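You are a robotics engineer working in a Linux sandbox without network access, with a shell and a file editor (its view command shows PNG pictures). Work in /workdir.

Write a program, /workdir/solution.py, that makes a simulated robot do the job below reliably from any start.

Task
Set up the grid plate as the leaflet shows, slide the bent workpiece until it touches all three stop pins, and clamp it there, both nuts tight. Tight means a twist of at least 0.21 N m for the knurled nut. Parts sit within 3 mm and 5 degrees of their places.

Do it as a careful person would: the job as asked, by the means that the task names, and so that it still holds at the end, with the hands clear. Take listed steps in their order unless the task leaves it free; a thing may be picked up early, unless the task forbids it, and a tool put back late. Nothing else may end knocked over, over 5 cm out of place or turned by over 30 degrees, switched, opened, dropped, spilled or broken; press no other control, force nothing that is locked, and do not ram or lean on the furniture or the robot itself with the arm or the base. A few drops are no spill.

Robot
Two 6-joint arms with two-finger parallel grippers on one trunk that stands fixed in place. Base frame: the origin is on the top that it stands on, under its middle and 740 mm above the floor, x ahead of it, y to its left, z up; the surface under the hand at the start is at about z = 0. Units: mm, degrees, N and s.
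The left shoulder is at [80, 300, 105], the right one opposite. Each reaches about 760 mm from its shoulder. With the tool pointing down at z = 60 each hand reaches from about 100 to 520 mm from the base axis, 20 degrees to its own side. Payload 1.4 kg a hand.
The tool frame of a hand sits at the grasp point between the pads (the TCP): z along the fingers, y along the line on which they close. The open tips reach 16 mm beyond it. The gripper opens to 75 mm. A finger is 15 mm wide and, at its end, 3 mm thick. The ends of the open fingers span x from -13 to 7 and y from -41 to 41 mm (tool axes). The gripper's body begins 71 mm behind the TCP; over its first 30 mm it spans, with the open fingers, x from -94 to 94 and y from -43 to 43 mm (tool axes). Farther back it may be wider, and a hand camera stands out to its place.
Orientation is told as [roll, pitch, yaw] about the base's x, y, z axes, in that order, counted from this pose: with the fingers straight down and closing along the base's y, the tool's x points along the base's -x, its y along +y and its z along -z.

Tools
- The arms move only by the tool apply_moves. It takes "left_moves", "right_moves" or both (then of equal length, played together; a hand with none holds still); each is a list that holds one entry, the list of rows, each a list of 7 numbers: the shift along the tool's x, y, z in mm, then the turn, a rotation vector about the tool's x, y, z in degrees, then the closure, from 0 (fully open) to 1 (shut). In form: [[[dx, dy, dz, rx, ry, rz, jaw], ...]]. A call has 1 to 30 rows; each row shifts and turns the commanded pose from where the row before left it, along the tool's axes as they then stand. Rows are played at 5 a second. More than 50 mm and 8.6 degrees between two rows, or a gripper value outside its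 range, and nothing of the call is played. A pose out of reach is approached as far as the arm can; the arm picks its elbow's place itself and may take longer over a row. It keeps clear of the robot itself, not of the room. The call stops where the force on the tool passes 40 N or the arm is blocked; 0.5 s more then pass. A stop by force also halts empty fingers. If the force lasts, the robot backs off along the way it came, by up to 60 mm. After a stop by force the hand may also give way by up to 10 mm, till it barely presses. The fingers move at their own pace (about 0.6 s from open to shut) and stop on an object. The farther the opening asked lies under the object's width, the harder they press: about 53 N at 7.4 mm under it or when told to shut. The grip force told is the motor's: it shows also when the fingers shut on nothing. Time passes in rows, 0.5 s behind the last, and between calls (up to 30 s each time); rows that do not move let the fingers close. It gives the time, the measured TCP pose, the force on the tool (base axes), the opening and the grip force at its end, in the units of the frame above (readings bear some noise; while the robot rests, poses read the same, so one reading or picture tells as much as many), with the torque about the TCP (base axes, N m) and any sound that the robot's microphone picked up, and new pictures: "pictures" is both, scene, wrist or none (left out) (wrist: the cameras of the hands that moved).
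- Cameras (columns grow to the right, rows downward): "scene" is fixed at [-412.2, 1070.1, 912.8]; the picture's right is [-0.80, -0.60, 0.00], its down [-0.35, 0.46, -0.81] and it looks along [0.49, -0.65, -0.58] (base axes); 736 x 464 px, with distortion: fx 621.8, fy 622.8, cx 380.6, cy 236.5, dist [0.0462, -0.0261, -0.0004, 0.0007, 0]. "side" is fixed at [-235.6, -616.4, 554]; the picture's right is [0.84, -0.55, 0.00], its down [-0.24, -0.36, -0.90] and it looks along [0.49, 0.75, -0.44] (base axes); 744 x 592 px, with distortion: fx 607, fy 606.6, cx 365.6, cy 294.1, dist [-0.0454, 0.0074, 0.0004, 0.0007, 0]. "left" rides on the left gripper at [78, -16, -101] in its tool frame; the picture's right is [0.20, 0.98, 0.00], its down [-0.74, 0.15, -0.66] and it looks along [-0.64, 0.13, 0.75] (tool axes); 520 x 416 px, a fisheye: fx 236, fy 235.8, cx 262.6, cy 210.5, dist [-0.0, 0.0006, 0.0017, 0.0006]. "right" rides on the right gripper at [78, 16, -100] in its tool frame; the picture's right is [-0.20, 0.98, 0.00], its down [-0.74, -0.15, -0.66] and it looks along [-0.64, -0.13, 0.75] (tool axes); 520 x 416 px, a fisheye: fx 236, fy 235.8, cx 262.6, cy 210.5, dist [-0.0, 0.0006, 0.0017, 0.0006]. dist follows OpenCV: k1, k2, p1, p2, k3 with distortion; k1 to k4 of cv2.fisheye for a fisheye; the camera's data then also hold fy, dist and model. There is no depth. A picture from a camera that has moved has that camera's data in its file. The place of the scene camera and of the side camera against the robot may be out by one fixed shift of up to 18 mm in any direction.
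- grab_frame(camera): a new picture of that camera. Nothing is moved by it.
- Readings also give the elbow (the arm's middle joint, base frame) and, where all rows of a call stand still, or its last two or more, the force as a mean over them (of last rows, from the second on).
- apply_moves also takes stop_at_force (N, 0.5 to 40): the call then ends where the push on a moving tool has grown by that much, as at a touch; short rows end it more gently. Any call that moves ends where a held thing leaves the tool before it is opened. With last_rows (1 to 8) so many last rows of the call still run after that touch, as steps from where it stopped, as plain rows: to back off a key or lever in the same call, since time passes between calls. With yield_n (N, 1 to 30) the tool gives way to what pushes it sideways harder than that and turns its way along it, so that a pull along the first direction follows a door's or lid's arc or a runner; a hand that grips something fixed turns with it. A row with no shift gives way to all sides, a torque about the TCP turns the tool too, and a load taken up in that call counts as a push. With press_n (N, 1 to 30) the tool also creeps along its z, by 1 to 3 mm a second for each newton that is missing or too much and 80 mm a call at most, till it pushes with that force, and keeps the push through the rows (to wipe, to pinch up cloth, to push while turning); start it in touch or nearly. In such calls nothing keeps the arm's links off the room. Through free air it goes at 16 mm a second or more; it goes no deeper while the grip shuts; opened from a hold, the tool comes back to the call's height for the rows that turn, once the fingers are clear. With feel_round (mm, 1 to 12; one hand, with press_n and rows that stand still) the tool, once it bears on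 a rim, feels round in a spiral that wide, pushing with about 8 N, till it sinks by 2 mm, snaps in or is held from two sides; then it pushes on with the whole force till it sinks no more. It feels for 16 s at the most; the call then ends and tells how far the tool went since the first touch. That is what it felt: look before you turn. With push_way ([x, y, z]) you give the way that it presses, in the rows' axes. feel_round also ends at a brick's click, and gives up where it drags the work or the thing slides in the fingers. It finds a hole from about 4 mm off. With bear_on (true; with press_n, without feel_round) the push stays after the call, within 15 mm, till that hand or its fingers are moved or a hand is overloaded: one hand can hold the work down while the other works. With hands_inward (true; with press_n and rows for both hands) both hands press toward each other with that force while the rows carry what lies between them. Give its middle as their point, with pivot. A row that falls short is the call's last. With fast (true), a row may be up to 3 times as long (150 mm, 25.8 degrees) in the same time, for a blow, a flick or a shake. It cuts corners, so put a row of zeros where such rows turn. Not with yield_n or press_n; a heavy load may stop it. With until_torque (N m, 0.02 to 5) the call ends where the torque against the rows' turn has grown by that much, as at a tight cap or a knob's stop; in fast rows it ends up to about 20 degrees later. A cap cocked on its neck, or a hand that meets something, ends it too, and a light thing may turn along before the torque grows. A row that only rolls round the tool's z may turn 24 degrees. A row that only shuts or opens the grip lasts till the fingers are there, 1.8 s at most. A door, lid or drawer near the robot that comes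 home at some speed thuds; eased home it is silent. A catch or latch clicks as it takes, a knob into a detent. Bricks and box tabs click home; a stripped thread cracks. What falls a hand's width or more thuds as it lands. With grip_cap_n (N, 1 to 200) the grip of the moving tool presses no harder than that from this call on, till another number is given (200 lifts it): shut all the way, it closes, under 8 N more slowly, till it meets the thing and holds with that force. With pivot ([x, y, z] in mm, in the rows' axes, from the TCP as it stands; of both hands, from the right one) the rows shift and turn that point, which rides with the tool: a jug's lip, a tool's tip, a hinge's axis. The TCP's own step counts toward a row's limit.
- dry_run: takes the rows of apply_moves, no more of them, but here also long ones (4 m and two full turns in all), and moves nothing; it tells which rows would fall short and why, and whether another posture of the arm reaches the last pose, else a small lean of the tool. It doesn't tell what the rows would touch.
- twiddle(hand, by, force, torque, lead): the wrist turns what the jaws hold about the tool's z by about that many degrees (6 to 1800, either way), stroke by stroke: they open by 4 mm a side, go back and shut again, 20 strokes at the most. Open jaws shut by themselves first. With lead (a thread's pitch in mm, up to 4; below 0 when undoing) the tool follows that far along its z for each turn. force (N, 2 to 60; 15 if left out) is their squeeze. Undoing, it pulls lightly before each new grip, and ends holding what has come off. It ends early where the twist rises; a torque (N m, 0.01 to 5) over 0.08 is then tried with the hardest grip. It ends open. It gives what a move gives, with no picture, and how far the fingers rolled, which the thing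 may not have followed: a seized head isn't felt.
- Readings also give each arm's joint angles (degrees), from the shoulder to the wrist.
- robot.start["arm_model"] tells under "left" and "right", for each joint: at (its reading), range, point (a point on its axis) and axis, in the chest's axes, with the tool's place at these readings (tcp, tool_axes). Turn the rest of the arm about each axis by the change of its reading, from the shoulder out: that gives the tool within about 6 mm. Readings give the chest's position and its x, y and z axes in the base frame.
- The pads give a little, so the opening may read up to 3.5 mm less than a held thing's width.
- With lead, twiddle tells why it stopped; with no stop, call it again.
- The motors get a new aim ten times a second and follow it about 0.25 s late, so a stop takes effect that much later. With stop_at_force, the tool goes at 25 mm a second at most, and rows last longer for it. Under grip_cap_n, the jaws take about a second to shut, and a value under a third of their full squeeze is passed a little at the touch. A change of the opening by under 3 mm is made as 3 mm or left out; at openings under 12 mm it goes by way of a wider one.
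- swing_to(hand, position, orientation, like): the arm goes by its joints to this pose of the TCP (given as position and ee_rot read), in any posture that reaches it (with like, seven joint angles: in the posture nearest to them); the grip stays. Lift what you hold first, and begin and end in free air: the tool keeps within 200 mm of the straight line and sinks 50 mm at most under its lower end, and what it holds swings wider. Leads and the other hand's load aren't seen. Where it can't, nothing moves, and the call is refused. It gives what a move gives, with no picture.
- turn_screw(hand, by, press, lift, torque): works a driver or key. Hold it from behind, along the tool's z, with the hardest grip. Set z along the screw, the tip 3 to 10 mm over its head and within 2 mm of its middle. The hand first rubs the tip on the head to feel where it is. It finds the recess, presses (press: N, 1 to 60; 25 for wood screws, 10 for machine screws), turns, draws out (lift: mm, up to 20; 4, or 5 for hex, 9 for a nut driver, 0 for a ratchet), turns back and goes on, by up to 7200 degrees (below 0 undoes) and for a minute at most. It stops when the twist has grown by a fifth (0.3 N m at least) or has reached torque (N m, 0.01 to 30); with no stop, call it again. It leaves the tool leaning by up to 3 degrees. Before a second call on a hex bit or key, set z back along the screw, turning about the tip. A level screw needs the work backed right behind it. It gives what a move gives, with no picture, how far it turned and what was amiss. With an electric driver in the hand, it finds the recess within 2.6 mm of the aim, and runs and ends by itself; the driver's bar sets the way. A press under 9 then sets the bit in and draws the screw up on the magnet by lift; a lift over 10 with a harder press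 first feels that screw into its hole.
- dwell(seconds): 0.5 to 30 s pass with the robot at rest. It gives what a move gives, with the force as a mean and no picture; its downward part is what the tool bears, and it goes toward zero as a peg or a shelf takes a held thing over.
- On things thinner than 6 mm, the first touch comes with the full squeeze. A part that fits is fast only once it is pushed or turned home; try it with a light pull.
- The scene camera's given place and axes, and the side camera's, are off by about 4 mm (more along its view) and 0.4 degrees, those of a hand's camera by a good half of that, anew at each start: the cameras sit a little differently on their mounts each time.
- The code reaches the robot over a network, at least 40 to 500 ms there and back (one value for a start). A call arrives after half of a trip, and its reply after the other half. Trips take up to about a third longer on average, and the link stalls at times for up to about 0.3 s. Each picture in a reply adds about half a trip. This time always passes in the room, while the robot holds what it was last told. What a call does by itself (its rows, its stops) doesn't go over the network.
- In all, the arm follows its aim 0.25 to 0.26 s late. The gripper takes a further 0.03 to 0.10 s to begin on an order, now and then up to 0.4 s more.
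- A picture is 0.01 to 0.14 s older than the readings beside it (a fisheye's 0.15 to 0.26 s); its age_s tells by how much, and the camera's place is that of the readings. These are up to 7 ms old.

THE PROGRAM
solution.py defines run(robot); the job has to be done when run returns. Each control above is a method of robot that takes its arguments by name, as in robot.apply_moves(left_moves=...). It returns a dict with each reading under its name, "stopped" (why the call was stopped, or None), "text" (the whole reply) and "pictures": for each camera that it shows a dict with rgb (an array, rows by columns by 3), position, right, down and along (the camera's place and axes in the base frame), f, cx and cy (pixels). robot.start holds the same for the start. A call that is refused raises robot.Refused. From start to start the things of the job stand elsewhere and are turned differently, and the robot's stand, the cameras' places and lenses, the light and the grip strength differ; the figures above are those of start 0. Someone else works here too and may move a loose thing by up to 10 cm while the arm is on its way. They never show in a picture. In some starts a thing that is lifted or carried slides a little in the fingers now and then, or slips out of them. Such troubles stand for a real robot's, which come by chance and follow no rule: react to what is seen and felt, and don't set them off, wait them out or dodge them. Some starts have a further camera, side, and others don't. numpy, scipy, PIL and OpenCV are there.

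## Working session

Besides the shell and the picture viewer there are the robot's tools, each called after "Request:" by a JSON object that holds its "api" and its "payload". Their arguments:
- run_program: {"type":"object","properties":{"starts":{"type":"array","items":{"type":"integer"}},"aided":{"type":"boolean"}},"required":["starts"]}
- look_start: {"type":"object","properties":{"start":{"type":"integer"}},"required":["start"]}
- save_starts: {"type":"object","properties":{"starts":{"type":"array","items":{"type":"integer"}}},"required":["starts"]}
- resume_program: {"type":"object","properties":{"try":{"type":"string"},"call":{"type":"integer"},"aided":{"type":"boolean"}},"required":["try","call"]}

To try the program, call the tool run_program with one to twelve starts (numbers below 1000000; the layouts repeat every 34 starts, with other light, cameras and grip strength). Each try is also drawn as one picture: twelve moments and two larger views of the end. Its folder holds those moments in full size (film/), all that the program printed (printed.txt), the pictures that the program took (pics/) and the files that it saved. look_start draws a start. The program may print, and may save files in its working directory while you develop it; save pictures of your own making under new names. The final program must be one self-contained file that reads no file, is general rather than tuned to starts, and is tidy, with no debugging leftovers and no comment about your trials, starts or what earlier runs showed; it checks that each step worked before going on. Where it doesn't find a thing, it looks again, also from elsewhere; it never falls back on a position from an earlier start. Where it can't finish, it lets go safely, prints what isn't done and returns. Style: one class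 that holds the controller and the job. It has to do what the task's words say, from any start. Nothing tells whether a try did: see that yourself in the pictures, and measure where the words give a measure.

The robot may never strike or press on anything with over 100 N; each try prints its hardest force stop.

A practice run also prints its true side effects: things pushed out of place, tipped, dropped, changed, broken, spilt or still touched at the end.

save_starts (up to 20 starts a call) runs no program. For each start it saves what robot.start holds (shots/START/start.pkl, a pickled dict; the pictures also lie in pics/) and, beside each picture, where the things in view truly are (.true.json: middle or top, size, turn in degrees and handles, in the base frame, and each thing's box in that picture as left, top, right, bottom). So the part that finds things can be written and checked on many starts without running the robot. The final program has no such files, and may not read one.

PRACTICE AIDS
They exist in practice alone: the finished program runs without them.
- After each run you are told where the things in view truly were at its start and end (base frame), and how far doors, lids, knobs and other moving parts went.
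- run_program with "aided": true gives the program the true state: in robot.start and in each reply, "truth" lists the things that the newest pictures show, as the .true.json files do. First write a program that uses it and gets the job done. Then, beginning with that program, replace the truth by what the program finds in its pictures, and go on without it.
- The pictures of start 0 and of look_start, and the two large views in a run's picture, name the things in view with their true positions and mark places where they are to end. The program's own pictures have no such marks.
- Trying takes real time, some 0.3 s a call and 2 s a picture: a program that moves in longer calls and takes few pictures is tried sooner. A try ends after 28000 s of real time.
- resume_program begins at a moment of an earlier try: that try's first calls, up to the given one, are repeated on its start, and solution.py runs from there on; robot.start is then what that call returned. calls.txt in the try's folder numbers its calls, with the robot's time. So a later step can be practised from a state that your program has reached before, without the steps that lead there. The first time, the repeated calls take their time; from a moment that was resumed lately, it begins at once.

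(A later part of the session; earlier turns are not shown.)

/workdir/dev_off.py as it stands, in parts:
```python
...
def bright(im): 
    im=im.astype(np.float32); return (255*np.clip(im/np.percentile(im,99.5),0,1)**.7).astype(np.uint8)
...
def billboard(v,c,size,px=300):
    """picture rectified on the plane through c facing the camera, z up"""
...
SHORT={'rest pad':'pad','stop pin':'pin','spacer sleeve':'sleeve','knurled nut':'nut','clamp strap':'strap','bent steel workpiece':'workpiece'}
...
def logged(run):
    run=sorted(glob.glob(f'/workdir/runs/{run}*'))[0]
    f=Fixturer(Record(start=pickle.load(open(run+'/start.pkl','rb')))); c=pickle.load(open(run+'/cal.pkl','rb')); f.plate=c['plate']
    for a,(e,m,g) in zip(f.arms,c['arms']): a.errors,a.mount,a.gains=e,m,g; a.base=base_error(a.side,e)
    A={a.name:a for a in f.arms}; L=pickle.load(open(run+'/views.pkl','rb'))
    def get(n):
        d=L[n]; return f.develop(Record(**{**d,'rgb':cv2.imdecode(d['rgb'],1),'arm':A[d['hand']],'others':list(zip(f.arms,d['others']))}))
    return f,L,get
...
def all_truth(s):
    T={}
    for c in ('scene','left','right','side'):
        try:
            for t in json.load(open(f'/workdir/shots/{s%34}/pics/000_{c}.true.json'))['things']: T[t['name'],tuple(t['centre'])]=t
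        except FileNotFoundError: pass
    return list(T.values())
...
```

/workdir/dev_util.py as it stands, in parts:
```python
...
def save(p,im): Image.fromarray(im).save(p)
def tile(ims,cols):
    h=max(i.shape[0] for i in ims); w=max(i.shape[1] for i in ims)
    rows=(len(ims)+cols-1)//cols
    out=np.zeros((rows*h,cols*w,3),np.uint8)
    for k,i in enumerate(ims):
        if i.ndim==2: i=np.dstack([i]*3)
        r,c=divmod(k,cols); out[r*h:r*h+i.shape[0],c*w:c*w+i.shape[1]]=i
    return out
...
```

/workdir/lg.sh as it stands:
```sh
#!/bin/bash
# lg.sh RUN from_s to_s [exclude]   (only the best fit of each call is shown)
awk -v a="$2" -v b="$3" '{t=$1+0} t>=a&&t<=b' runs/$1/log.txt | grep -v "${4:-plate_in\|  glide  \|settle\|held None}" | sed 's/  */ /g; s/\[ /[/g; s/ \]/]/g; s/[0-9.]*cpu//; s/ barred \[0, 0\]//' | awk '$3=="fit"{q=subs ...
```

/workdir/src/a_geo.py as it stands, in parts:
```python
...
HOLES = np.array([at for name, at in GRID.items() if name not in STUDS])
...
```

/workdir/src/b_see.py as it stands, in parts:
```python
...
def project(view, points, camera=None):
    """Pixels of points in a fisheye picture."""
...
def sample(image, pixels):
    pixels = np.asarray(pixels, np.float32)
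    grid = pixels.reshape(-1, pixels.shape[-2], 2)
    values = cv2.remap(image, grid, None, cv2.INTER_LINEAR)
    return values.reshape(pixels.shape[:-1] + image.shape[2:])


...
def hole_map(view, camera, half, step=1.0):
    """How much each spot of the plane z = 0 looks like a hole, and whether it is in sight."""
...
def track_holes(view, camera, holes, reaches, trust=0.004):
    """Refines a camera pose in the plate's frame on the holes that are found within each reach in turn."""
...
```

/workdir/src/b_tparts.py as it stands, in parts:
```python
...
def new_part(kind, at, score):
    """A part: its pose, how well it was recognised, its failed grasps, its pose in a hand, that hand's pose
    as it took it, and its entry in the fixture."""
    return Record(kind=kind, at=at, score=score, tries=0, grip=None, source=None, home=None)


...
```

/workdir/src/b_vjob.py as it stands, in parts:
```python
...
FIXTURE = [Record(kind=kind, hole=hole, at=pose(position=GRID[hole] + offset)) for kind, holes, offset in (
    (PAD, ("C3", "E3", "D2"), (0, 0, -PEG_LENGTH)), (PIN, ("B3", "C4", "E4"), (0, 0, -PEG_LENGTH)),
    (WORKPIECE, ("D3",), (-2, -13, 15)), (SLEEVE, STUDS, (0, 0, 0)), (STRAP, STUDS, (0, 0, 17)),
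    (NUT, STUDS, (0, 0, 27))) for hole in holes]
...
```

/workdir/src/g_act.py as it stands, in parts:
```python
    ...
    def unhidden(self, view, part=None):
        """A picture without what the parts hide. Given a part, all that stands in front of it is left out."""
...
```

```bash
cd /workdir && sed -n 104,160p src/b_see.py; cat src/d_cal.py | sed -n 1,111p; python show.py 033_start14 109f 110f 116f 123f
```

```text
def track_holes(view, camera, holes, reaches, trust=0.004):
    """Refines a camera pose in the plate's frame on the holes that are found within each reach in turn."""
    half = np.abs(holes[:, :2]).max(0) + 30
    for reach in reaches:
        score, points, found = hole_map(view, camera, half), [], []
        for hole in holes:
            x, y = (hole[:2] + half).astype(int)
            patch = score[y - reach:y + reach + 1, x - reach:x + reach + 1]
            j, i = np.unravel_index(patch.argmax(), patch.shape)
            if patch[j, i] > 0.16 and 0 < min(i, j) and max(i, j) < 2 * reach and patch[j - 1:j + 2, i - 1:i + 2].min() > 0:
                points.append(hole)
                found.append(hole + [i - reach + peak_offset(*patch[j, i - 1:i + 2]),
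                                     j - reach + peak_offset(*patch[j - 1:j + 2, i]), 0])
        if len(points) < 5:
            return None
        points, pixels = np.array(points), project(view, np.array(found), camera)
        camera, miss, _, _ = resect(view, camera, points, pixels, trust)
        good = miss < max(0.8, 2.5 * np.median(miss))
        camera, miss, jacobian, pivot = resect(view, camera, points[good], pixels[good], trust)
    return Record(camera=camera, holes=points[good], pixels=pixels[good], miss=np.sqrt(np.mean(miss ** 2)),
                  jacobian=jacobian, pivot=pivot)


def find_holes(view, camera, trust):
    """The fit of the plate's holes from a camera pose that is near to the truth, or a little farther off. Or None."""
    fixes = [track_holes(view, camera, HOLES, reaches, trust) for reaches in ((6, 3), (14, 5, 3))]
    return max((fix for fix in fixes if fix and fix.miss < 0.65), key=lambda fix: len(fix.holes), default=None)


def lock_lattice(view):
    """The camera's pose against some hole of the plate, from a picture and a rough pose alone."""
    middle = cast(view, view.camera[:3, 2], PLATE_TOP)
    half, step = (390, 390), 1.5
    camera = shifted(view.camera, -middle)
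    score = hole_map(view, camera, half, step)
    spots = np.argwhere((score > 0.2) & (score == cv2.dilate(score, np.ones((15, 15)))))[:, ::-1] * step - half
    gaps = spots[:, None] - spots
    next_to = np.abs(np.linalg.norm(gaps, axis=-1) - PITCH) < 5.5
    ways = (np.exp(4j * np.arctan2(gaps[..., 1], gaps[..., 0])) * next_to).sum(1)
    merit = np.abs(ways) + 0.2 * next_to @ np.abs(ways)
    lattice = PITCH * np.array([[x, y, 0] for x in range(-6, 7) for y in range(-6, 7)])
    for seed in np.argsort(-merit)[:2]:
        if np.abs(ways[seed]) < 2.5:
            break
        frame = pose(turn(Z, np.degrees(np.angle(ways[seed] + next_to[seed] @ ways)) / 4), [*spots[seed], 0])
        fix = Record(camera=np.linalg.inv(frame) @ camera)
        for radius, reaches in ((60, (10,)), (100, (8,)), (170, (7,)), (280, (6, 3))):
            fix = fix and track_holes(view, fix.camera, lattice[np.linalg.norm(lattice, axis=1) < radius], reaches)
        if fix and len(fix.holes) >= 9 and fix.miss < 0.6:
            return fix
    return None


def name_holes(view, fix):
    """Scores for each way in which the plate could lie on a lattice, with the camera's pose in its frame."""

    # ---- Calibration

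    def camera(self, arm, q, slack, errors=None):
        errors = arm.errors if errors is None else errors
        tool = base_error(arm.side, errors) @ chain(arm.side, q + joint_errors(errors, q, slack))[0]
        return tool @ nudge([0, 0, errors[12], *errors[9:12]]) @ arm.mount

    def develop(self, view):
        """Adds to a picture its colours, the camera's pose and the mask of what the hand leaves in sight."""
        arm = view.arm
        logs = np.log(view.rgb * arm.gains + 4, dtype=np.float32)
        soft = np.log(cv2.GaussianBlur(view.rgb * arm.gains, (0, 0), 1.1) + 4)
        view.light, view.hue = logs.mean(2), soft[..., ::2] - soft[..., 1:2]
        view.mat = np.linalg.norm(view.hue - MAT_HUE, axis=-1) < 0.17
        view.grey = (np.linalg.norm(view.hue, axis=-1) < 0.22) & ~view.mat
        view.tints, view.camera = {}, nudge([0, 0, 0, *arm.errors[9:12]]) @ arm.mount
        rows, columns = np.indices(view.mat.shape)
        view.lit = (np.hypot(columns - view.lens[2], rows - view.lens[3]) < 254) & (np.minimum(rows, columns) > 1)
        view.free = view.lit & ~cover(view, hand_pieces(view.width), 3)
        view.camera = self.camera(arm, view.q, view.slack)
        view.mat_light = np.median(view.light[view.mat & view.free]) if (view.mat & view.free).sum() > 500 else np.log(70)
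        return view

    def learn_camera(self, arm, views):
        """Finds a camera's colour cast from the hand's grey, and its true place from the open fingers."""
        mean = np.mean([view.rgb for view in views], 0).astype(np.float32)
        grey = mean[370:410, 230:290].mean((0, 1))
        arm.gains = grey.mean() / grey
        image = cv2.GaussianBlur(np.sqrt(mean * arm.gains), (0, 0), 0.7)
        image = image.mean(2) + 2 * np.abs(image[..., 1] - image[..., 0])
        half, depth = views[0].width / 2, np.arange(2, 32, 2.0)
        edges = [np.c_[6.15 + 0 * depth, half + 3.05 + 0.143 * depth + 0.0015 * depth ** 2, 16 - depth],
                 np.linspace([4.7, half, 16], [-2, half, 16], 5),
                 np.linspace([6.15, half + 1.1, 16], [6.15, half + 2, 16], 3),
                 np.c_[-3.5 - 1.4 * depth, half + 0 * depth, 16 - 1.593 * depth - 0.011 * depth ** 2]]
        points, normals = [], []
        for sign in (1, -1):
            inner = project(views[0], np.array([0, sign * (half + 5), -8]), arm.mount)
            for edge in edges:
                pixels = project(views[0], edge * [1, sign, 1], arm.mount)
                normal = unit(np.gradient(pixels, axis=0)[:, ::-1] * [1, -1])
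                points.append(edge * [1, sign, 1])
                normals.append(normal * np.sign((pixels.mean(0) - inner) @ normal.mean(0)))
        points, normals, shift = np.vstack(points), np.vstack(normals), np.zeros(3)
        for reach in (14, 8, 5, 3, 2, 2):
            pixels = project(views[0], points - shift, arm.mount)
            along = np.arange(-reach - 1, reach + 1.1, 0.5)
            profile = sample(image, pixels[:, None] + normals[:, None] * along[:, None])
            rise = profile[:, 4:] - profile[:, :-4]
            best = np.clip(rise.argmax(1), 1, rise.shape[1] - 2)
            around = np.take_along_axis(rise, best[:, None] + [-1, 0, 1], 1).T
            seen = pixels + normals * (along[best + 2] + 0.5 * peak_offset(*around))[:, None]
            weight = np.clip(around[1] / 1.5, 0, 1) * (around[1] > 0.4)
            shift = least_squares(
                lambda x: np.r_[weight * ((project(views[0], points - x, arm.mount) - seen) * normals).sum(1), 0.05 * x],
                shift, loss="cauchy", f_scale=max(0.4, reach / 4)).x
        arm.mount = shifted(arm.mount, shift)

    def add_sighting(self, view, fix):
        """Calibrates anew with the fit of the plate's holes in one more picture."""
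        spread = 0.3 ** 2 * np.linalg.inv(fix.jacobian.T @ fix.jacobian) + np.diag([0.8] * 3 + [0.22] * 3) ** 2
        view.arm.sightings.append(Record(q=view.q, slack=view.slack, pivot=fix.pivot, camera=fix.camera,
                                         weight=np.linalg.cholesky(np.linalg.inv(spread)).T))
        self.calibrate()
        view.camera = self.camera(view.arm, view.q, view.slack)

    def calibrate(self):
        """Fits both arms' errors and the plate's place to all sightings of the plate."""
        def plate_at(x):
            return pose(turn(Z, x[2]), [x[0], x[1], PLATE_TOP])

        def misses(x):
            out = []
            for arm, errors in zip(self.arms, x[3:].reshape(2, -1)):
                out.append((errors - ERROR_MEAN) / ERROR_SPREAD)
                if arm.sightings:
                    q, slack, pivot, camera, weight = stacks[arm.name]
                    holes = shifted(plate_at(x), -HOLE_DEPTH_SEEN * Z) @ pivot
                    seen = self.camera(arm, q, slack, errors) @ np.linalg.inv(camera) @ pivot
                    out.append(np.einsum("nij,nj->ni", weight, as_change(np.linalg.inv(holes) @ seen)).ravel())
            return np.concatenate(out)

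        stacks = {arm.name: [np.array([getattr(s, key) for s in arm.sightings])
                             for key in ("q", "slack", "pivot", "camera", "weight")] for arm in self.arms}
        guess = np.concatenate([self.plate[:2, 3], [heading(self.plate[:3, 0])], *[arm.errors for arm in self.arms]])
        fit = least_squares(misses, guess, loss="soft_l1", f_scale=2.5, ftol=1e-4)
        self.plate = plate_at(fit.x)
        for arm, errors in zip(self.arms, fit.x[3:].reshape(2, -1)):
            arm.errors, arm.base = errors, base_error(arm.side, errors)

    def sight_plate(self, view):
        """Uses a picture for the calibration if it shows enough of the plate to name its holes. Tells whether it does."""
        arm = view.arm
        view.camera = self.camera(arm, view.q, view.slack)
        expected = None if self.plate is None else np.linalg.inv(self.plate) @ view.camera
        fix = arm.sightings and find_holes(view, expected, 0.004) or lock_lattice(view)
        names = name_holes(view, fix) if fix else []
        if expected is not None:
            names = [(score - bool(arm.sightings) * np.linalg.norm((expected @ np.linalg.inv(camera))[:3, 3]) / 5, camera)
                     for score, camera in names if np.trace(camera[:3, :3].T @ expected[:3, :3]) > 2.7]
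        names.sort(key=lambda entry: -entry[0])
        if len(names) < 2 or names[0][0] < max(0 if arm.sightings else 12, names[1][0] + 6):
            return False
        fix = track_holes(view, names[0][1], HOLES, (4, 3))
        if fix is None or len(fix.holes) < 7 or fix.miss > 0.7:
            return False
        if self.plate is None:
            self.plate = view.camera @ np.linalg.inv(fix.camera)
        self.add_sighting(view, fix)
        return True
```

View /workdir/tmp/a.png

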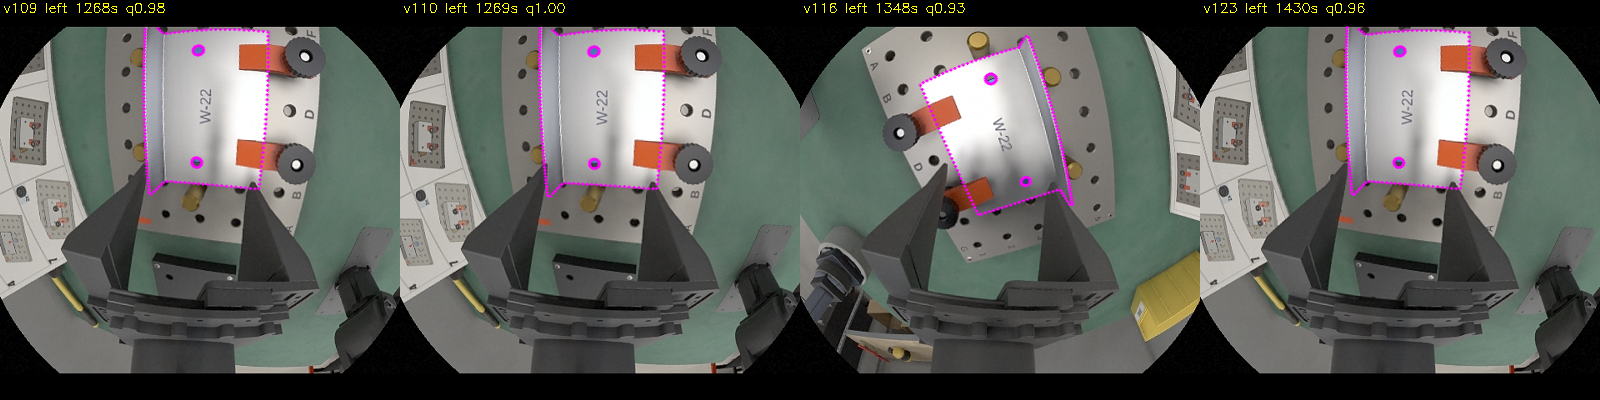

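```bash
cd /workdir && cat > t_gap.py <<'E'
from dev_off import *
f,L,get=logged('033_start14')
f.parts=[new_part(e.kind,f.plate@e.at,1) for e in FIXTURE]
ims=[]
for n in (109,110,113,123,108,116):
    v=f.unhidden(get(n)); cam=np.linalg.inv(f.plate)@v.camera
    for reaches in ((6,3),(14,5,3)):
        fix=track_holes(v,cam,HOLES,reaches,0.6); print(n,reaches,fix and (len(fix.holes),round(fix.miss,2)))
    s=hole_map(v,cam,(150,110)); pix=project(v,np.stack(np.broadcast_arrays(np.arange(-150,151),np.arange(-110,111)[:,None],0.0),-1),cam)
    im=sample(bright(v.rgb),pix).copy(); im[sample((v.free&v.grey).astype(np.float32),pix)<.5,2]=255; im[s>.16]=(255,0,0); ims.append(cv2.resize(im[::-1],None,fx=1.6,fy=1.6))
save('tmp/a.png',tile(ims,3))
E
python t_gap.py
```

```text
109 (6, 3) None
109 (14, 5, 3) None
110 (6, 3) None
110 (14, 5, 3) None
113 (6, 3) None
113 (14, 5, 3) None
123 (6, 3) None
123 (14, 5, 3) None
108 (6, 3) None
108 (14, 5, 3) None
116 (6, 3) (9, np.float64(0.11))
116 (14, 5, 3) (9, np.float64(0.11))
```

View /workdir/tmp/a.png

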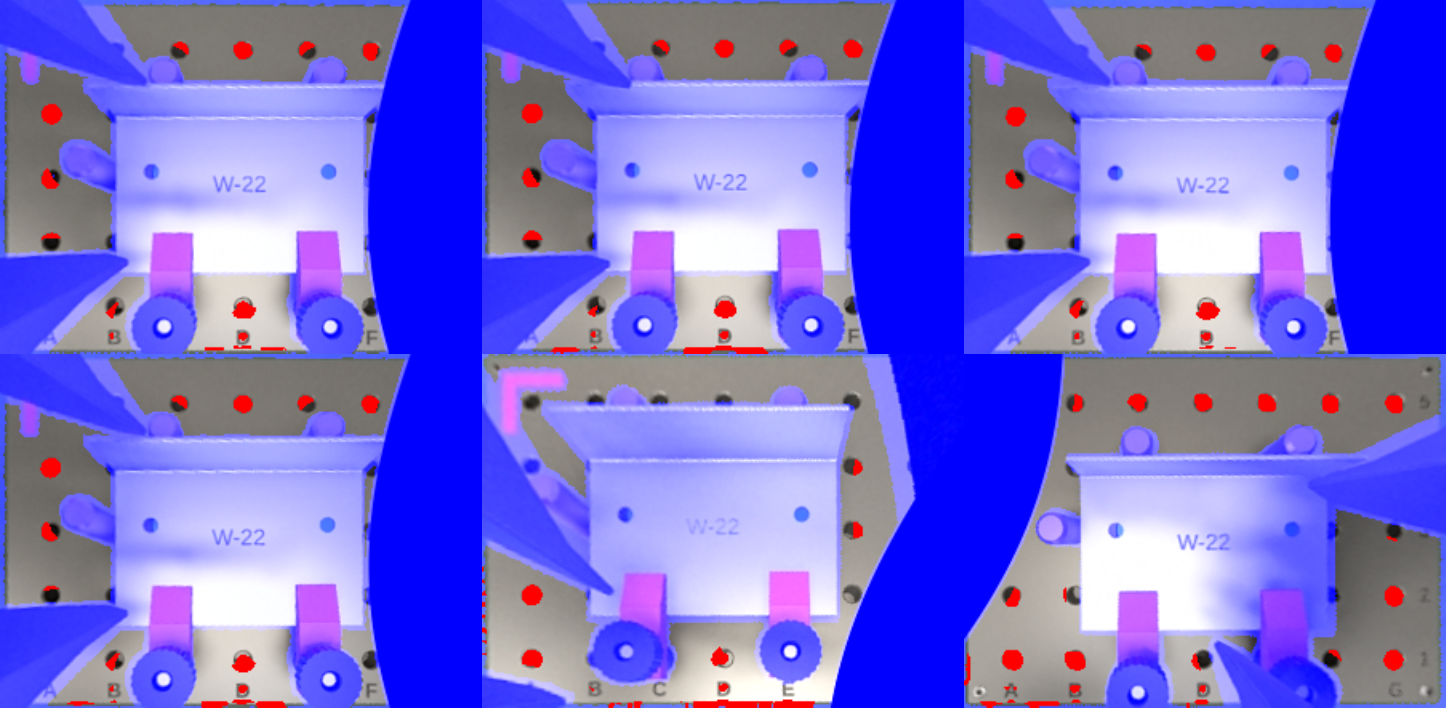

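```bash
cd /workdir && for k in nut sleeve strap pad pin; do echo "== $k"; grep -h "SEAT.* $k " runs/026*/log.txt runs/030*/log.txt runs/033*/log.txt | awk '{$1="";$2="";print}' | sed 's/([-0-9.]*,[-0-9.]*>//g; s/)//g; s/ SEAT//; s/'$k'//; s/lean /L/' | tr '\n' ';' | sed 's/  */ /g' | cut -c1-1500; echo; done
```

```text
== nut
 1 L2 -6.6; 1 L1 -6.7; 1 L2 -5.5; 1 L2 -6.0; 1 L1 -6.0; 1 L2 -5.2; 1 L2 -5.6; 1 L2 -6.3; 1 L2 -6.4; 1 L2 -6.3; 1 L2 -7.9; 1 L1 -7.2; 1 L2 -6.5; 1 L3 -8.0; 1 L3 -6.0; 1 L1 -4.8; FAILED 10 L1 -4.0 -3.9 -3.9 2.5 2.2 2.6 2.3 2.1 2.2 -4.0; 1 L2 -4.8; 1 L3 -6.8; 1 L1 -6.2; 1 L0 -6.1; FAILED 10 L0 -4.3 -4.3 -4.3 2.4 -3.9 2.5 2.5 2.5 2.6 2.2; 1 L2 -5.3; 1 L2 -6.2; 1 L3 -5.5; 1 L3 -7.2; 1 L2 -7.7;

== sleeve
 1 L30 -11.1; 1 L14 -10.2; 1 L9 -11.6; 1 L10 -12.0; 1 L10 -11.3; 1 L10 -11.1; 1 L21 -21.4; 1 L37 -10.8; 1 L8 -12.4; 1 L9 -11.9; 8 L39 0.3 0.5 0.6 0.8 0.6 0.8 0.3 -10.2; 1 L9 -11.0; 1 L9 -11.7; 1 L10 -12.6; 1 L9 -10.1; 1 L14 -13.5; 1 L7 -13.3; 1 L32 -18.5; 1 L11 -12.6; 4 L13 0.6 1.2 0.7 -12.2; 1 L7 -10.6; 1 L9 -13.2; 1 L10 -13.8; 1 L7 -13.1; 1 L8 -11.4; 1 L2 -10.6; 1 L10 -11.7; 1 L10 -11.0; 1 L6 -12.3; 1 L10 -12.1; 3 L27 -3.4 -3.2 -11.5; 1 L13 -11.4; 1 L31 -10.8; 2 L34 -0.4 -10.6;

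== strap
 1 L8 -13.4; 1 L9 -10.3; 1 L5 -11.6; 1 L7 -12.2; 1 L9 -11.8; 1 L9 -12.2; 1 L20 -20.0; 1 L7 -12.7; 1 L8 -10.1; 1 L8 -13.0; 1 L8 -11.3; 2 L8 -0.4 -11.4; 1 L8 -12.1; 1 L9 -12.4; 1 L8 -11.3; 3 L15 -2.1 -2.0 -12.9; 1 L9 -12.9; 1 L9 -11.5; 1 L1 -11.7; 1 L9 -12.3; 3 L8 0.1 -0.1 -8.8; 1 L17 -10.1; 1 L9 -12.7; 1 L9 -11.8; 1 L8 -12.5; 3 L9 2.8 2.6 -8.5; 1 L9 -11.8; 1 L9 -13.4; 1 L7 -14.4;

== pad
 4 L15 -1.8 -1.8 -1.8 -12.0; 1 L1 -11.0; 1 L41 -8.3; 1 L0 -10.3; 1 L6 -10.6; 1 L30 -10.3; 1 L1 -12.3; 1 L36 -11.6; 1 L53 -12.7; 1 L0 -12.4; 1 L16 -11.7; 2 L54 -2.1 -7.7; 3 L30 -4.6 -3.5 -10.6; 1 L5 -11.5; 1 L53 -10.5; 1 L6 -10.7; 1 L16 -11.7; 1 L52 -12.3; 1 L6 -12.0; 1 L0 -10.1; 1 L8 -13.6; 1 L30 -10.5; 1 L15 -11.8; 1 L5 -12.3; 1 L2 -11.8; 1 L0 -9.7; 1 L0 -10.2; 1 L6 -11.5; 6 L24 -4.9 -4.0 -3.8 -5.4 -3.7 -10.6; 1 L34 -11.7; 1 L0 -12.9; 1 L0 -10.8; 1 L38 -12.3; 1 L0 -10.8; 1 L0 -10.1; 1 L5 -11.7; 8 L53 -2.0 -2.6 -2.5 -2.0 -2.1 -0.7 -0.0 -6.3; 1 L21 -12.5; 3 L0 -0.1 -0.5 -11.1; 1 L1 -11.4; 1 L7 -13.8; 1 L23 -12.4; 1 L1 -10.7; 2 L0 0.3 -10.7; 1 L15 -13.8; 1 L52 -10.2; 1 L5 -10.5; FAILED 10 L53 -2.1 -2.6 -1.9 -1.5 -5.2 -0.4 -0.8 -1.6 -0.6 -3.8; 3 L53 -2.2 -4.9 -8.8; 1 L53 -11.7; 1 L6 -11.8; 1 L0 -12.5; 1 L4 -11.4; 1 L1 -12.9; 1 L4 -13.0; 1 L52 -13.2;

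== pin
 1 L2 -11.6; 1 L13 -10.8; 1 L21 -8.9; 1 L18 -12.0; 1 L1 -13.4; 1 L7 -12.1; 1 L9 -11.6; 1 L16 -11.4; 2 L53 -1.7 -11.4; 1 L16 -11.3; 1 L34 -11.5; 1 L0 -11.6; 2 L6 0.6 -13.0; 1 L8 -13.7; 2 L52 -2.7 -6.2; 1 L7 -10.7; 1 L8 -9.3; 1 L15 -10.0; 1 L4 -7.9; 1 L60 -10.1; 1 L0 -11.9; 1 L16 -11.0; 3 L32 -0.5 -2.4 -10.6; 8 L1 -0.3 -0.2 -0.4 -0.3 -0.1 -0.1 0.0 -9.1; 2 L30 -0.1 -7.2; 1 L7 -11.4; 2 L0 -0.8 -12.3; 1 L7 -10.7; 1 L1 -11.4; 1 L15 -12.1; 1 L60 -11.5; 1 L16 -12.0; 1 L6 -11.4; 3 L0 -3.2 -3.5 -11.3; 3 L6 4.3 4.4 -9.0; 1 L13 -11.5; 1 L8 -11.4; 1 L14 -12.6; 1 L1 -11.1; 1 L8 -9.6; 1 L8 -12.8; 1 L7 -11.7; 3 L22 0.9 0.7 -7.8; 1 L24 -10.9; 1 L0 -12.1; 1 L17 -10.0; 1 L7 -12.1; 1 L10 -8.9; 1 L16 -13.1; 1 L8 -10.7; 1 L1 -11.7; 1 L8 -12.5; 1 L7 -12.1; 1 L9 -11.9; 1 L15 -12.0; 1 L2 -10.6;
```

```bash
cd /workdir && W=220 ./lg.sh 033_start69 808 1240 | grep -v "fit v" | head -70
```

```text
808s #432 offset 85 [0.5 -0.6 0.8 0.6 -0.2 -1.1]
808s #432 sits strap
808s #432 === installed strap E1
812s #434 identify [86] nut 0.77 [138.9 236.4 11.] t0 y-0 | nut 0.76 [139.8 239.5 6.] t180 y180 
816s #436 identify [86, 87] nut 0.78 [138.9 236.4 11.] t0 y-0 | nut 0.73 [139.8 239.5 6.] t180 y180 
835s #537 plan nut None barred [86, 14] 
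835s #585 PINCH nut right cost 6.0 w 49 toolz [-0.5 0.3 -0.8] y [-0.5 -0.9 0.] q [74. 58. -45. -24. 38. 72.] 
883s #593 grasp True w 28.4 [8.9 -15.5 20.]
885s #595 plan nut held right cost 1.4 stop None [140. 80. 0.] axis [0. 0. 1.] toolz [-0. 0.6 -0.8] q [77. 7. 38. -83. 10. 9.] skew 1 barred [115, 32] 
893s #600 put None grip [8.9 -15.5 20.]
897s #602 ASIDE [127.9 61.6 64.4]
908s #605 identify [90] nut 0.82 [125.4 84.6 11.] t0 y-0 | nut 0.81 [127.7 83.6 6.] t180 y180 
915s #607 identify [90, 91] nut 0.63 [125.4 84.6 11.] t0 y-0 | nut 0.56 [125.7 84.4 14.7] t90 y156 
915s #608 plan nut left cost 7.3 stop None [125.4 84.6 0.] axis [-0. 0. 1.] toolz [0. -0. -1.] q [-72. 5. 33. -38. -1. -3.] skew 0 barred [115, 32] 
927s #615 grasp True w 29.0 [1.8 0. 22.8]
929s #617 plan nut held left cost 1.6 stop C1 [227.9 319.9 49.] axis [0. 0. 1.] toolz [0. 0. -1.] q [5. -9. 36. -26. 0. -5.] skew 0 barred [115, 32] 
942s #625 SEAT nut 1 lean 0 (-0.1,0.1>-6.1)
942s #625 put C1 grip [0.4 0.2 23.1]
946s #628 offset 94 [0.2 0.2 0.5 0.1 -0.5 -0.1]
946s #628 sits nut
946s #628 === installed nut C1
952s #630 identify [95] nut 0.79 [34.9 100.2 6.] t180 y180 | nut 0.70 [32.5 102.7 14.7] t90 y-71 
961s #633 identify [95, 96] nut 0.68 [34.9 100.2 6.] t180 y180 | nut 0.53 [33. 102.4 14.7] t90 y-64 
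961s #635 plan nut left cost 30.0 stop None [34.9 100.2 17.] axis [0. 0. -1.] toolz [-0.6 0. -0.8] q [-58. 14. 44. -34. -32. 51.] skew 0 barred [115, 32] 
977s #641 grasp True w 28.1 [6.3 0. 3.4]
978s #643 plan nut held left cost 21.2 stop None [254.5 -130.5 14.7] axis [0.5 -0.9 0.] toolz [0.4 -0.7 -0.6] q [-66. 20. 30. -102. 5. 4.] skew 0 barred [115, 32] 
990s #648 put None grip [7.3 0.1 1.4]
1004s #653 identify [99] nut 0.74 [260.4 -137.2 14.7] t90 y51 | sleeve 0.49 [260.1 -141.1 8.5] t0 y-0 
1009s #655 plan nut left cost 15.8 stop None [265.8 -146.7 14.7] axis [-0.5 0.9 0.] toolz [0.4 -0.7 -0.6] q [-66. 20. 30. -102. 4. 4.] skew 0 barred [115, 32] 
1024s #662 grasp True w 28.4 [-8.5 0. 19.8]
1025s #664 plan nut held left cost 8.6 stop None [180. 500. 0.] axis [0. 0. 1.] toolz [0.3 -0.5 -0.8] q [80. 31. 16. -17. -22. 34.] skew 0 barred [115, 32] 
1041s #671 put None grip [-9.4 -0.2 19.9]
1047s #675 identify [102] nut 0.84 [179.6 495.8 11.] t0 y0 | nut 0.81 [179. 498.6 6.] t180 y180 
1055s #677 identify [102, 103] nut 0.74 [179. 498.6 6.] t180 y-180 | nut 0.73 [179.6 495.8 11.] t0 y0 
1055s #678 plan nut left cost 29.6 stop None [179. 498.6 17.] axis [-0. -0. -1.] toolz [0.3 -0.5 -0.8] q [80. 32. 17. -18. -22. 34.] skew 0 barred [115, 32] 
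1069s #684 grasp True w 28.4 [6. 0. 3.8]
1071s #686 plan nut held left cost 21.1 stop None [254.5 -130.5 14.7] axis [0.5 -0.9 0.] toolz [0.4 -0.7 -0.6] q [-66. 20. 30. -102. 4. 4.] skew 0 barred [115, 32] 
1087s #693 put None grip [5.7 0.2 1.]
1101s #698 identify [106] nut 0.70 [257.5 -138.3 14.7] t90 y-13 | sleeve 0.50 [257.9 -142.1 8.5] t0 y-0 
1107s #700 plan nut left cost 15.8 stop None [262.8 -147.9 14.7] axis [-0.5 0.9 -0.] toolz [0.4 -0.7 -0.6] q [-66. 20. 30. -103. 3. 3.] skew 0 barred [115, 32] 
1120s #707 grasp True w 28.4 [-6.8 0. 18.7]
1122s #709 plan nut held left cost 8.5 stop None [180. 500. 0.] axis [0. 0. 1.] toolz [0.3 -0.5 -0.8] q [80. 31. 17. -18. -22. 35.] skew 0 barred [115, 32] 
1138s #716 put None grip [-5.7 -0.1 19.8]
1145s #720 identify [109] nut 0.82 [180.2 495. 11.] t0 y0 | nut 0.74 [179.6 497.9 6.] t180 y180 
1152s #722 identify [109, 110] nut 0.76 [180.2 495. 11.] t0 y0 | nut 0.76 [179.7 497.9 6.] t180 y180 
1152s #723 plan nut left cost 7.3 stop None [180.2 495. 0.] axis [0. 0. 1.] toolz [-0. -0. -1.] q [57. 7. 32. -38. 1. 3.] skew 0 barred [115, 32] 
1163s #728 grasp True w 28.4 [-0.3 0. 23.6]
1165s #730 plan nut held left cost 1.3 stop E1 [227.7 239.9 49.] axis [0. 0. 1.] toolz [-0. -0. -1.] q [-15. -7. 34. -25. -0. 15.] skew 0 barred [115, 32] 
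1222s #773 SEAT FAILED nut 10 lean 0 (0.2,-0.0>-4.3) (-0.4,1.1>-4.3) (0.3,-1.6>-4.3) (1.4,2.1>2.4) (-2.8,-0.7>-3.9) (2.3,-0.1>2.5) (0.3,2.7>2.5) (-0.8,-3.6>2.5) (5.0,1.4>2.6) (-4.1,1.1>2.2)
1222s #773 PUT FAILED E1 grip [-1.2 -0.2 22.8]
1222s #774 plan nut held left cost 2.2 stop E1 [227.7 239.9 49.] axis [0. 0. 1.] toolz [0. 0. -1.] q [-26. -9. 36. -25. -0. -33.] skew 0 barred [115, 32] 
1235s #783 SEAT nut 1 lean 2 (-0.1,-0.8>-5.3)
1235s #783 put E1 grip [-2. -0.2 24.3]
1239s #786 offset 114 [0.4 0.3 -0.2 -0.1 -0.7 -0.1]
1239s #786 sits nut
1239s #786 === installed nut E1
```

```bash
cd /workdir && python - <<'E'
from dev_off import *
for s in range(34):
    T=[t for t in all_truth(s) if t['name'] in SHORT and t.get('tilt',0)>5]
    print(s,[(SHORT[t['name']],round(t['tilt'])) for t in T],end='; ')
f,L,get=logged('033_start69')
ims=[]
for n,c in ((86,(139,236)),(87,(139,236)),(90,(125,85)),(91,(125,85)),(95,(35,101)),(96,(35,101)),(102,(179,497)),(103,(179,497)),(109,(180,496)),(110,(180,496))):
    im,to,off=billboard(get(n),np.array([*c,8.5]),56,260); im=im.copy(); cv2.putText(im,f'v{n} {off:.0f}',(3,12),0,.45,(255,255,0)); ims.append(im)
save('tmp/a.png',tile(ims,5))
E
cat src/f_find.py | sed -n 1,100p
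```

```text
0 []; 1 [('pad', 180)]; 2 []; 3 [('pad', 180), ('pin', 90)]; 4 []; 5 []; 6 []; 7 [('pad', 180)]; 8 []; 9 [('pad', 180)]; 10 [('pin', 90)]; 11 []; 12 [('pin', 90)]; 13 []; 14 []; 15 [('pad', 90)]; 16 [('pad', 180)]; 17 []; 18 [('pad', 180)]; 19 []; 20 [('pin', 90)]; 21 []; 22 []; 23 [('pin', 90)]; 24 []; 25 [('pin', 64)]; 26 []; 27 []; 28 [('pad', 180)]; 29 [('pad', 90), ('pin', 90)]; 30 []; 31 [('pad', 180)]; 32 []; 33 []; 
    # ---- Finding things

    def bare(self, view, but=None):
        """A picture without the robot, the leaflet and the parts that are known."""
        shapes = MAST + self.leaflet
        for arm, q in view.others:
            shapes += arm_solids(arm.side, q + arm.errors[:6])[:3 if arm is view.arm else None]
        pieces = [piece for part in self.parts if part is not but for piece in part_pieces(part)]
        pieces += [place(self.plate, GRID[name] + lathe((3, 0), (3, STUD_HEIGHT))) for name in STUDS]
        out = masked(view, shade_of(view, shapes) | cover(view, pieces, 3))
        darker = cv2.morphologyEx(cv2.GaussianBlur(view.light, (0, 0), 1), cv2.MORPH_BLACKHAT, np.ones((61, 61)))
        on_plate = cover(view, [place(self.plate, box((*-PLATE_HALF, -PLATE_TOP), (*PLATE_HALF, 0)))])
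        out.tints = {"black": tint(view, "black") * np.where(on_plate, ramp(darker, 0.5, 0.9), 1)}
        return out

    def supports(self, but=None):
        """The solids on which a part could come to rest."""
        return self.rack + [self.plate_solid()] + [
            part_solids(part)[0] for part in self.parts if part is not but and part.home and part.kind in (PAD, WORKPIECE)]

    def trials(self, kind, view, point, leaning):
        """Poses in which a picture would show a part at a point, each with a handicap for being unlikely."""
        turns = [(stance[:3, :3], 0.01 * k + 0.005 * cost * bool(k)) for k, (stance, cost) in enumerate(kind.stances)]
        if leaning:
            axes, tilts = ([Y], (25, 45, 65, 115, 135)) if kind.closing is None else ([X, -X, Y, -Y], (18,))
            turns += [(turn(axis, tilt), 0.06) for axis in axes for tilt in tilts]
        floors = {0.0} | {round(shape.at[2, 3] + shape.half[2]) for shape in self.supports() if gap(shape, point[None])[0] < 45}
        out = []
        for rotation, handicap in turns:
            even = kind.closing is None and abs(rotation[2, 2]) > 0.99
            for turned in turn(Z, np.arange(0, 360, 360 if even else 15)) @ rotation:
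                lowest = (kind.corners @ turned[2]).min()
                out += [(turned, floor - lowest, handicap) for floor in floors]
        if kind in (PAD, PIN) and PLATE_TOP in floors:
            out.append((np.eye(3), PLATE_TOP - PEG_LENGTH, -0.02))
        return [(pose(turned, cast(view, point - view.camera[:3, 3], z + turned[2] @ kind.middle) - turned @ kind.middle), handicap)
                for turned, z, handicap in out]

    def stands(self, part):
        """Whether a part could be at a pose: on free ground, not inside anything, and borne by something."""
        corners, centre, supports = place(part.at, part.kind.corners), middle(part), self.supports()
        lowest = corners[:, 2].min()
        if (centre[:2] < MAP_LOW).any() or (centre[:2] > MAP_HIGH).any() or not on_map(self.ground.view(np.uint8), centre[None])[0]:
            return False
        if abs(lowest - PLATE_TOP + PEG_LENGTH) < 1 and part.kind in (PAD, PIN):
            return np.linalg.norm(place(self.plate, HOLES) - centre * (X + Y) - PLATE_TOP * Z, axis=1).min() < 8
        under = np.array([[*centre[:2], lowest - 1]])
        bearers = [shape for shape in supports if not (part.kind.colour == "black" and shape in self.rack)]
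        return (min(gap(shape, corners[corners[:, 2] > lowest + 4]).min() for shape in supports) > -4
                and (lowest < 2 or min(gap(shape, under)[0] for shape in bearers) < 0))

    def explain(self, views, kinds, point, leaning=False):
        """The kinds and poses that explain what the pictures show at a point, as parts with a score, best first."""
        def worth(view):
            sight = point - view.camera[:3, 3]
            around = project(view, point + dots((-0.4, 0, 0.4), (-0.4, 0, 0.4)) * kinds[0].size)
            return sample(view.free.astype(np.float32), around).mean() ** 2 * np.maximum(-sight[2], 0) / np.linalg.norm(sight) ** 2.5

        views = sorted(views, key=worth, reverse=True)[:4]
        views = [view for view in views if worth(view) >= 0.3 * worth(views[0])]
        out = []
        for kind in kinds:
            poses, handicaps = zip(*self.trials(kind, views[0], point, leaning))
            out += [new_part(kind, at, score - handicap) for score, at, handicap in zip(*match(views, kind, point, poses), handicaps)]
        return filter(self.stands, sorted(out, key=lambda guess: -guess.score))

    def spots(self, views, colours, cells):
        """For each colour, the points at which the pictures agree on a patch of it, the clearest first."""
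        out = {colour: [] for colour in colours}
        ground = on_map(self.ground.view(np.uint8), cells) > 0
        plate, rack = (on_map(footprint(shapes, 6).view(np.uint8), cells) > 0 for shapes in ([self.plate_solid()], self.rack))
        allowed = {"black": ~rack, "steel": ~grown(plate | rack, 12)}
        for level in LEVELS:
            points = cells + level * Z
            mean = overhead(views, points, colours + ["mat"])
            for colour in colours:
                size = 9.0 if colour == "steel" else 1.3
                shown = mean[colour] * ramp(mean["mat"], 0.6, 0.35) * ground * allowed.get(colour, 1)
                peak = cv2.GaussianBlur(shown, (0, 0), size) - cv2.GaussianBlur(shown, (0, 0), 4 * size)
                found = (peak > 0.17 + 0.25 * plate * (colour == "black")) & (peak == cv2.dilate(peak, disc(6 * size)))
                out[colour] += zip(peak[found], points[found])
        return {colour: [point for _, point in sorted(found, key=lambda entry: -entry[0])] for colour, found in out.items()}

    def recognise(self, views, kinds, cells=CELLS, but=None):
        """Parts that the pictures show and that are not known yet, of some kinds and their like in colour, best first."""
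        views, found = [self.bare(view, but) for view in views], []
        for colour, points in self.spots(views, list(dict.fromkeys(kind.colour for kind in kinds)), cells).items():
            like, left = [kind for kind in KINDS if kind.colour == colour], views
            for point in points[:20]:
                if not any(sample(view.free * tint(view, colour), project(view, point[None]))[0] > 0.2 for view in left):
                    continue
                guess = next(self.explain(left, like, point), None)
                if colour != "black" and (guess is None or guess.score < 0.45):
                    guess = next(self.explain(left, like, point, True), None)
                if guess and guess.score > 0.15:
                    found.append(guess)
                    left = [masked(view, cover(view, part_pieces(guess), 3)) for view in left]
        return sorted(found, key=lambda guess: -guess.score)
```

View /workdir/tmp/a.png

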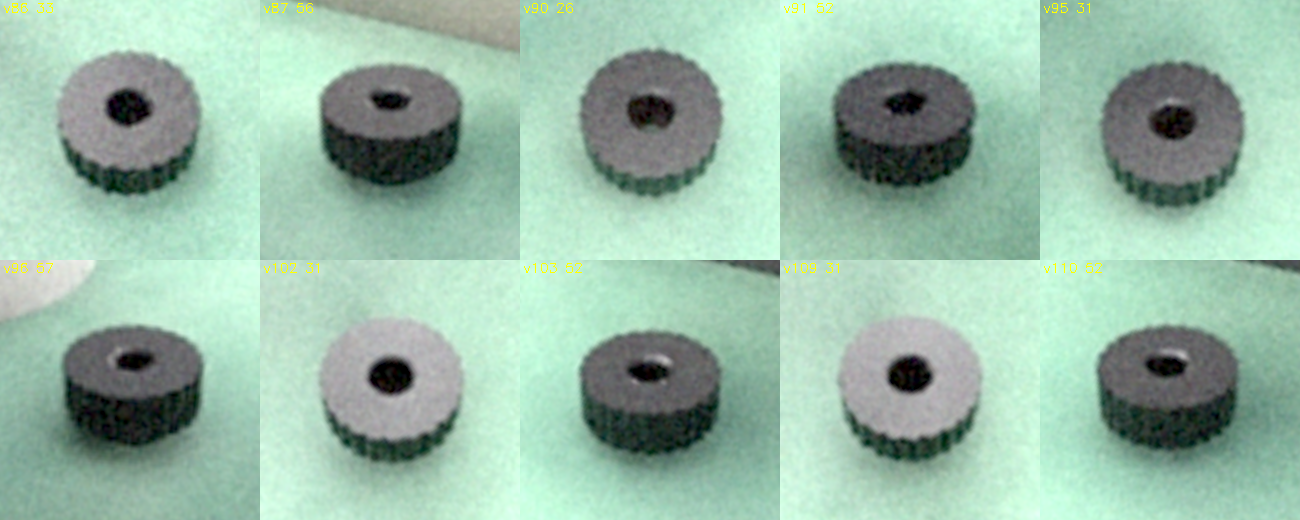

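```bash
cd /workdir && grep "identify" runs/02[3-9]*/log.txt runs/03*/log.txt | grep -E "\] nut [0-9.]+ \[[^]]*\] t180" | sed 's/  */ /g; s/runs.//; s/.log.txt//' | cut -c1-170; echo; grep -h "identify" runs/026*/log.txt runs/03*/log.txt | grep -cE "\] nut "; W=200 ./lg.sh 033_start14 685 880 | grep -v "fit v" | cut -c1-190 | head -40
```

```text
026_start11:691s #314 identify [72] nut 0.77 [ 598.4 -472.3 6. ] t180 y180 | nut 0.77 [ 594.6 -473.4 11. ] t0 y-0 0.2cpu
026_start11:739s #338 identify [78] nut 0.78 [ 598.5 -471.8 6. ] t180 y180 | nut 0.78 [ 594.8 -472.9 11. ] t0 y-0 0.2cpu
026_start54:751s #602 identify [78] nut 0.74 [143.1 60. 6. ] t180 y-180 | nut 0.66 [139.1 62. 11. ] t0 y0 0.2cpu
026_start54:837s #656 identify [87] nut 0.74 [183.5 481.1 6. ] t180 y180 | nut 0.61 [178.9 479.5 14.7] t90 y-26 0.2cpu
026_start54:919s #694 identify [93] nut 0.82 [179.8 478.5 6. ] t180 y180 | nut 0.81 [180.3 475.6 11. ] t0 y-0 0.3cpu
030_start23:732s #412 identify [85] nut 0.80 [ 98.9 143.7 6. ] t180 y-180 | nut 0.79 [ 98.7 140.3 11. ] t0 y0 0.2cpu
030_start26:621s #308 identify [72] nut 0.80 [ 155.4 -139.1 6. ] t180 y-180 | nut 0.78 [ 156.1 -136. 11. ] t0 y0 0.2cpu
030_start30:633s #373 identify [73] nut 0.69 [234.9 -57.5 6.1] t180 y-180 | nut 0.67 [235.2 -55.8 12.5] t140 y-101 0.4cpu
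030_start30:744s #413 identify [90] nut 0.69 [234.5 -57.5 6.1] t180 y-180 | nut 0.61 [235. -55.1 13.2] t140 y-132 0.4cpu
030_start30:1263s #588 identify [157] nut 0.73 [174.1 21.4 6. ] t180 y-180 | nut 0.70 [170.2 23.3 11. ] t0 y0 0.2cpu
030_start30:1294s #599 identify [161, 162] nut 0.47 [141.5 24.8 6. ] t180 y-180 | nut 0.45 [139.9 20.5 11. ] t0 y0 0.6cpu
030_start30:1399s #636 identify [177] nut 0.82 [141.7 25.2 6. ] t180 y-180 | nut 0.82 [140.1 20.8 11. ] t0 y0 0.2cpu
030_start30:1404s #638 identify [177, 178] nut 0.51 [141.7 25.2 6. ] t180 y-180 | nut 0.45 [140.1 20.8 11. ] t0 y0 0.7cpu
030_start30:1677s #748 identify [221] nut 0.73 [174.3 21.3 6. ] t180 y180 | nut 0.67 [170.3 23.3 11. ] t0 y-0 0.2cpu
030_start30:1695s #753 identify [223] nut 0.64 [237.2 -56.8 6. ] t180 y-180 | nut 0.59 [237.9 -55.1 12.6] t142 y-101 0.5cpu
030_start30:1777s #785 identify [234] nut 0.74 [173.8 21.3 6. ] t180 y180 | nut 0.74 [170.1 23.1 11. ] t0 y-0 0.2cpu
030_start30:2181s #935 identify [301] nut 0.73 [174.1 21.8 6. ] t180 y-180 | nut 0.72 [170.1 23.5 11. ] t0 y0 0.2cpu
030_start30:2201s #941 identify [303] nut 0.72 [236.7 -57.1 6.1] t180 y-180 | nut 0.59 [237.3 -53.2 14.7] t90 y-111 0.2cpu
030_start36:549s #262 identify [61] nut 0.79 [ 673.4 -466. 6. ] t180 y180 | nut 0.78 [ 670.2 -468.1 11. ] t0 y-0 0.2cpu
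030_start36:827s #421 identify [100] nut 0.71 [ 387.5 -400. 6. ] t180 y-180 | nut 0.58 [ 382.9 -400.6 14.7] t90 y19 0.2cpu
033_start14:724s #417 identify [89] nut 0.75 [183.3 -76.8 6. ] t180 y-180 | nut 0.59 [179.3 -77.8 14.7] t90 y-178 0.2cpu
033_start69:952s #630 identify [95] nut 0.79 [ 34.9 100.2 6. ] t180 y180 | nut 0.70 [ 32.5 102.7 14.7] t90 y-71 0.2cpu
033_start69:961s #633 identify [95, 96] nut 0.68 [ 34.9 100.2 6. ] t180 y180 | nut 0.53 [ 33. 102.4 14.7] t90 y-64 0.8cpu
033_start69:1055s #677 identify [102, 103] nut 0.74 [179. 498.6 6. ] t180 y-180 | nut 0.73 [179.6 495.8 11. ] t0 y0 0.4cpu
033_start8:636s #369 identify [73] nut 0.80 [ 270.3 -114.2 6. ] t180 y180 | nut 0.79 [ 266.1 -114. 11. ] t0 y-0 0.3cpu

208
686s #399 grasp True w 28.8 [0.5 -0. 23.]
688s #400 plan nut held right cost 1.8 stop E1 [228.1 41.4 49.] axis [0. 0. 1.] toolz [-0. -0. -1.] q [58. 29. -10. -19. 1. -57.] skew 0 barred [28, 14] 
688s #401 apply_moves | right joints allow a turn about the tool's z of: [100.0, -140.0] stopped in row 6 (right hand): the held thing left the tool; the commanded pose is now the measured o
690s #401 GO FAILED right [57.9 29.2 -16.1 -12.2 1.3 -57.2] [69.8 3.3 17.6 -26.9 1.2 -14.2]
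692s #403 PUT FAILED E1 grip [0.5 -0. 23.]
696s #405 DROPPED [144.3 -43.8 168.2]
705s #408 identify [85] 
705s #408 recognise [85] sleeve 0.40 [250.5 442.3 9.4] t90 y0 
708s #410 identify [86] 
708s #410 recognise [86] sleeve 0.46 [266.2 594.2 9.4] t90 y30 
713s #412 identify [87] 
713s #412 recognise [87] 
713s #412 INSPECT FAILED sleeve 0.18 [266.2 594.2 9.4] t90 y30
721s #415 recognise [88] nut 0.66 [183.5 -76.5 6.] t180 y180 | sleeve 0.39 [229.5 -305.2 9.4] t90 y30 | sleeve 0.27 [252. -296.4 9.4] t90 y0 
724s #417 identify [89] nut 0.75 [183.3 -76.8 6.] t180 y-180 | nut 0.59 [179.3 -77.8 14.7] t90 y-178 
729s #424 plan nut right cost 34.3 stop None [183.3 -76.8 17.] axis [-0. -0. -1.] toolz [0.6 0.2 -0.8] q [96. -7. 63. -63. -36. 102.] skew 0 barred [30, 14] 
744s #430 grasp True w 28.8 [4.5 0. 4.4]
746s #432 plan nut held right cost 22.2 stop None [314.5 -309.5 14.7] axis [0.5 0.9 0.] toolz [0.4 0.7 -0.6] q [-27. -2. 49. -50. 51. 85.] skew 0 barred [30, 14] 
758s #438 put None grip [7.2 0.1 5.1]
764s #442 identify [92] nut 0.78 [320.8 -295.5 14.7] t90 y63 | nut 0.71 [320.9 -295.4 14.7] t90 y61 
769s #444 identify [92, 93] nut 0.75 [320.8 -295.5 14.7] t90 y51 | nut 0.61 [320.9 -295.4 14.7] t90 y51 
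769s #445 plan nut right cost 16.5 stop None [315.6 -305.2 14.7] axis [0.5 0.9 0.] toolz [-0.3 -0.5 -0.8] q [21. 35. 11. -15. -23. 34.] skew 0 barred [30, 14] 
780s #450 grasp True w 28.8 [8.4 0. 19.2]
782s #452 plan nut held right cost 9.4 stop None [120. 100. 0.] axis [0. 0. 1.] toolz [-0.2 0.8 -0.6] q [73. 7. 47. -102. 25. 20.] skew 0 barred [30, 14] 
793s #457 put None grip [8.2 -0.6 17.7]
809s #463 identify [96] nut 0.78 [117.2 99.8 11.] t0 y-0 | nut 0.78 [117.1 103.6 6.] t180 y180 
814s #465 identify [96, 97] nut 0.79 [117.2 99.8 11.] t0 y-0 | sleeve 0.52 [122.2 102.8 9.5] t90 y-160 
814s #465 plan nut left cost 7.3 stop None [117.2 99.7 0.] axis [-0. 0. 1.] toolz [0. -0. -1.] q [-77. 1. 38. -39. -1. 2.] skew 0 barred [30, 14] 
822s #470 grasp True w 28.5 [-1.1 0. 23.5]
824s #471 plan nut held left cost 1.4 stop E1 [228.1 41.4 49.] axis [0. 0. 1.] toolz [-0. 0. -1.] q [-52. 15. 11. -24. -2. 51.] skew 0 barred [30, 14] 
874s #513 SEAT FAILED nut 10 lean 1 (0.3,0.1>-4.0) (-1.1,-0.0>-3.9) (0.7,-2.0>-3.9) (2.1,1.4>2.5) (-3.8,-0.3>2.2) (4.9,-2.7>2.6) (-1.2,3.1>2.3) (-2.6,-1.6>2.1) (5.0,1.0>2.2) (-2.7,0.4>-4.0)
874s #513 PUT FAILED E1 grip [-1.7 -0.1 24.3]
874s #513 plan nut held left cost 1.2 stop E1 [228.1 41.4 49.] axis [0. 0. 1.] toolz [-0. 0. -1.] q [-59. 18. 6. -23. -1. -1.] skew 0 barred [30, 14] 
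```

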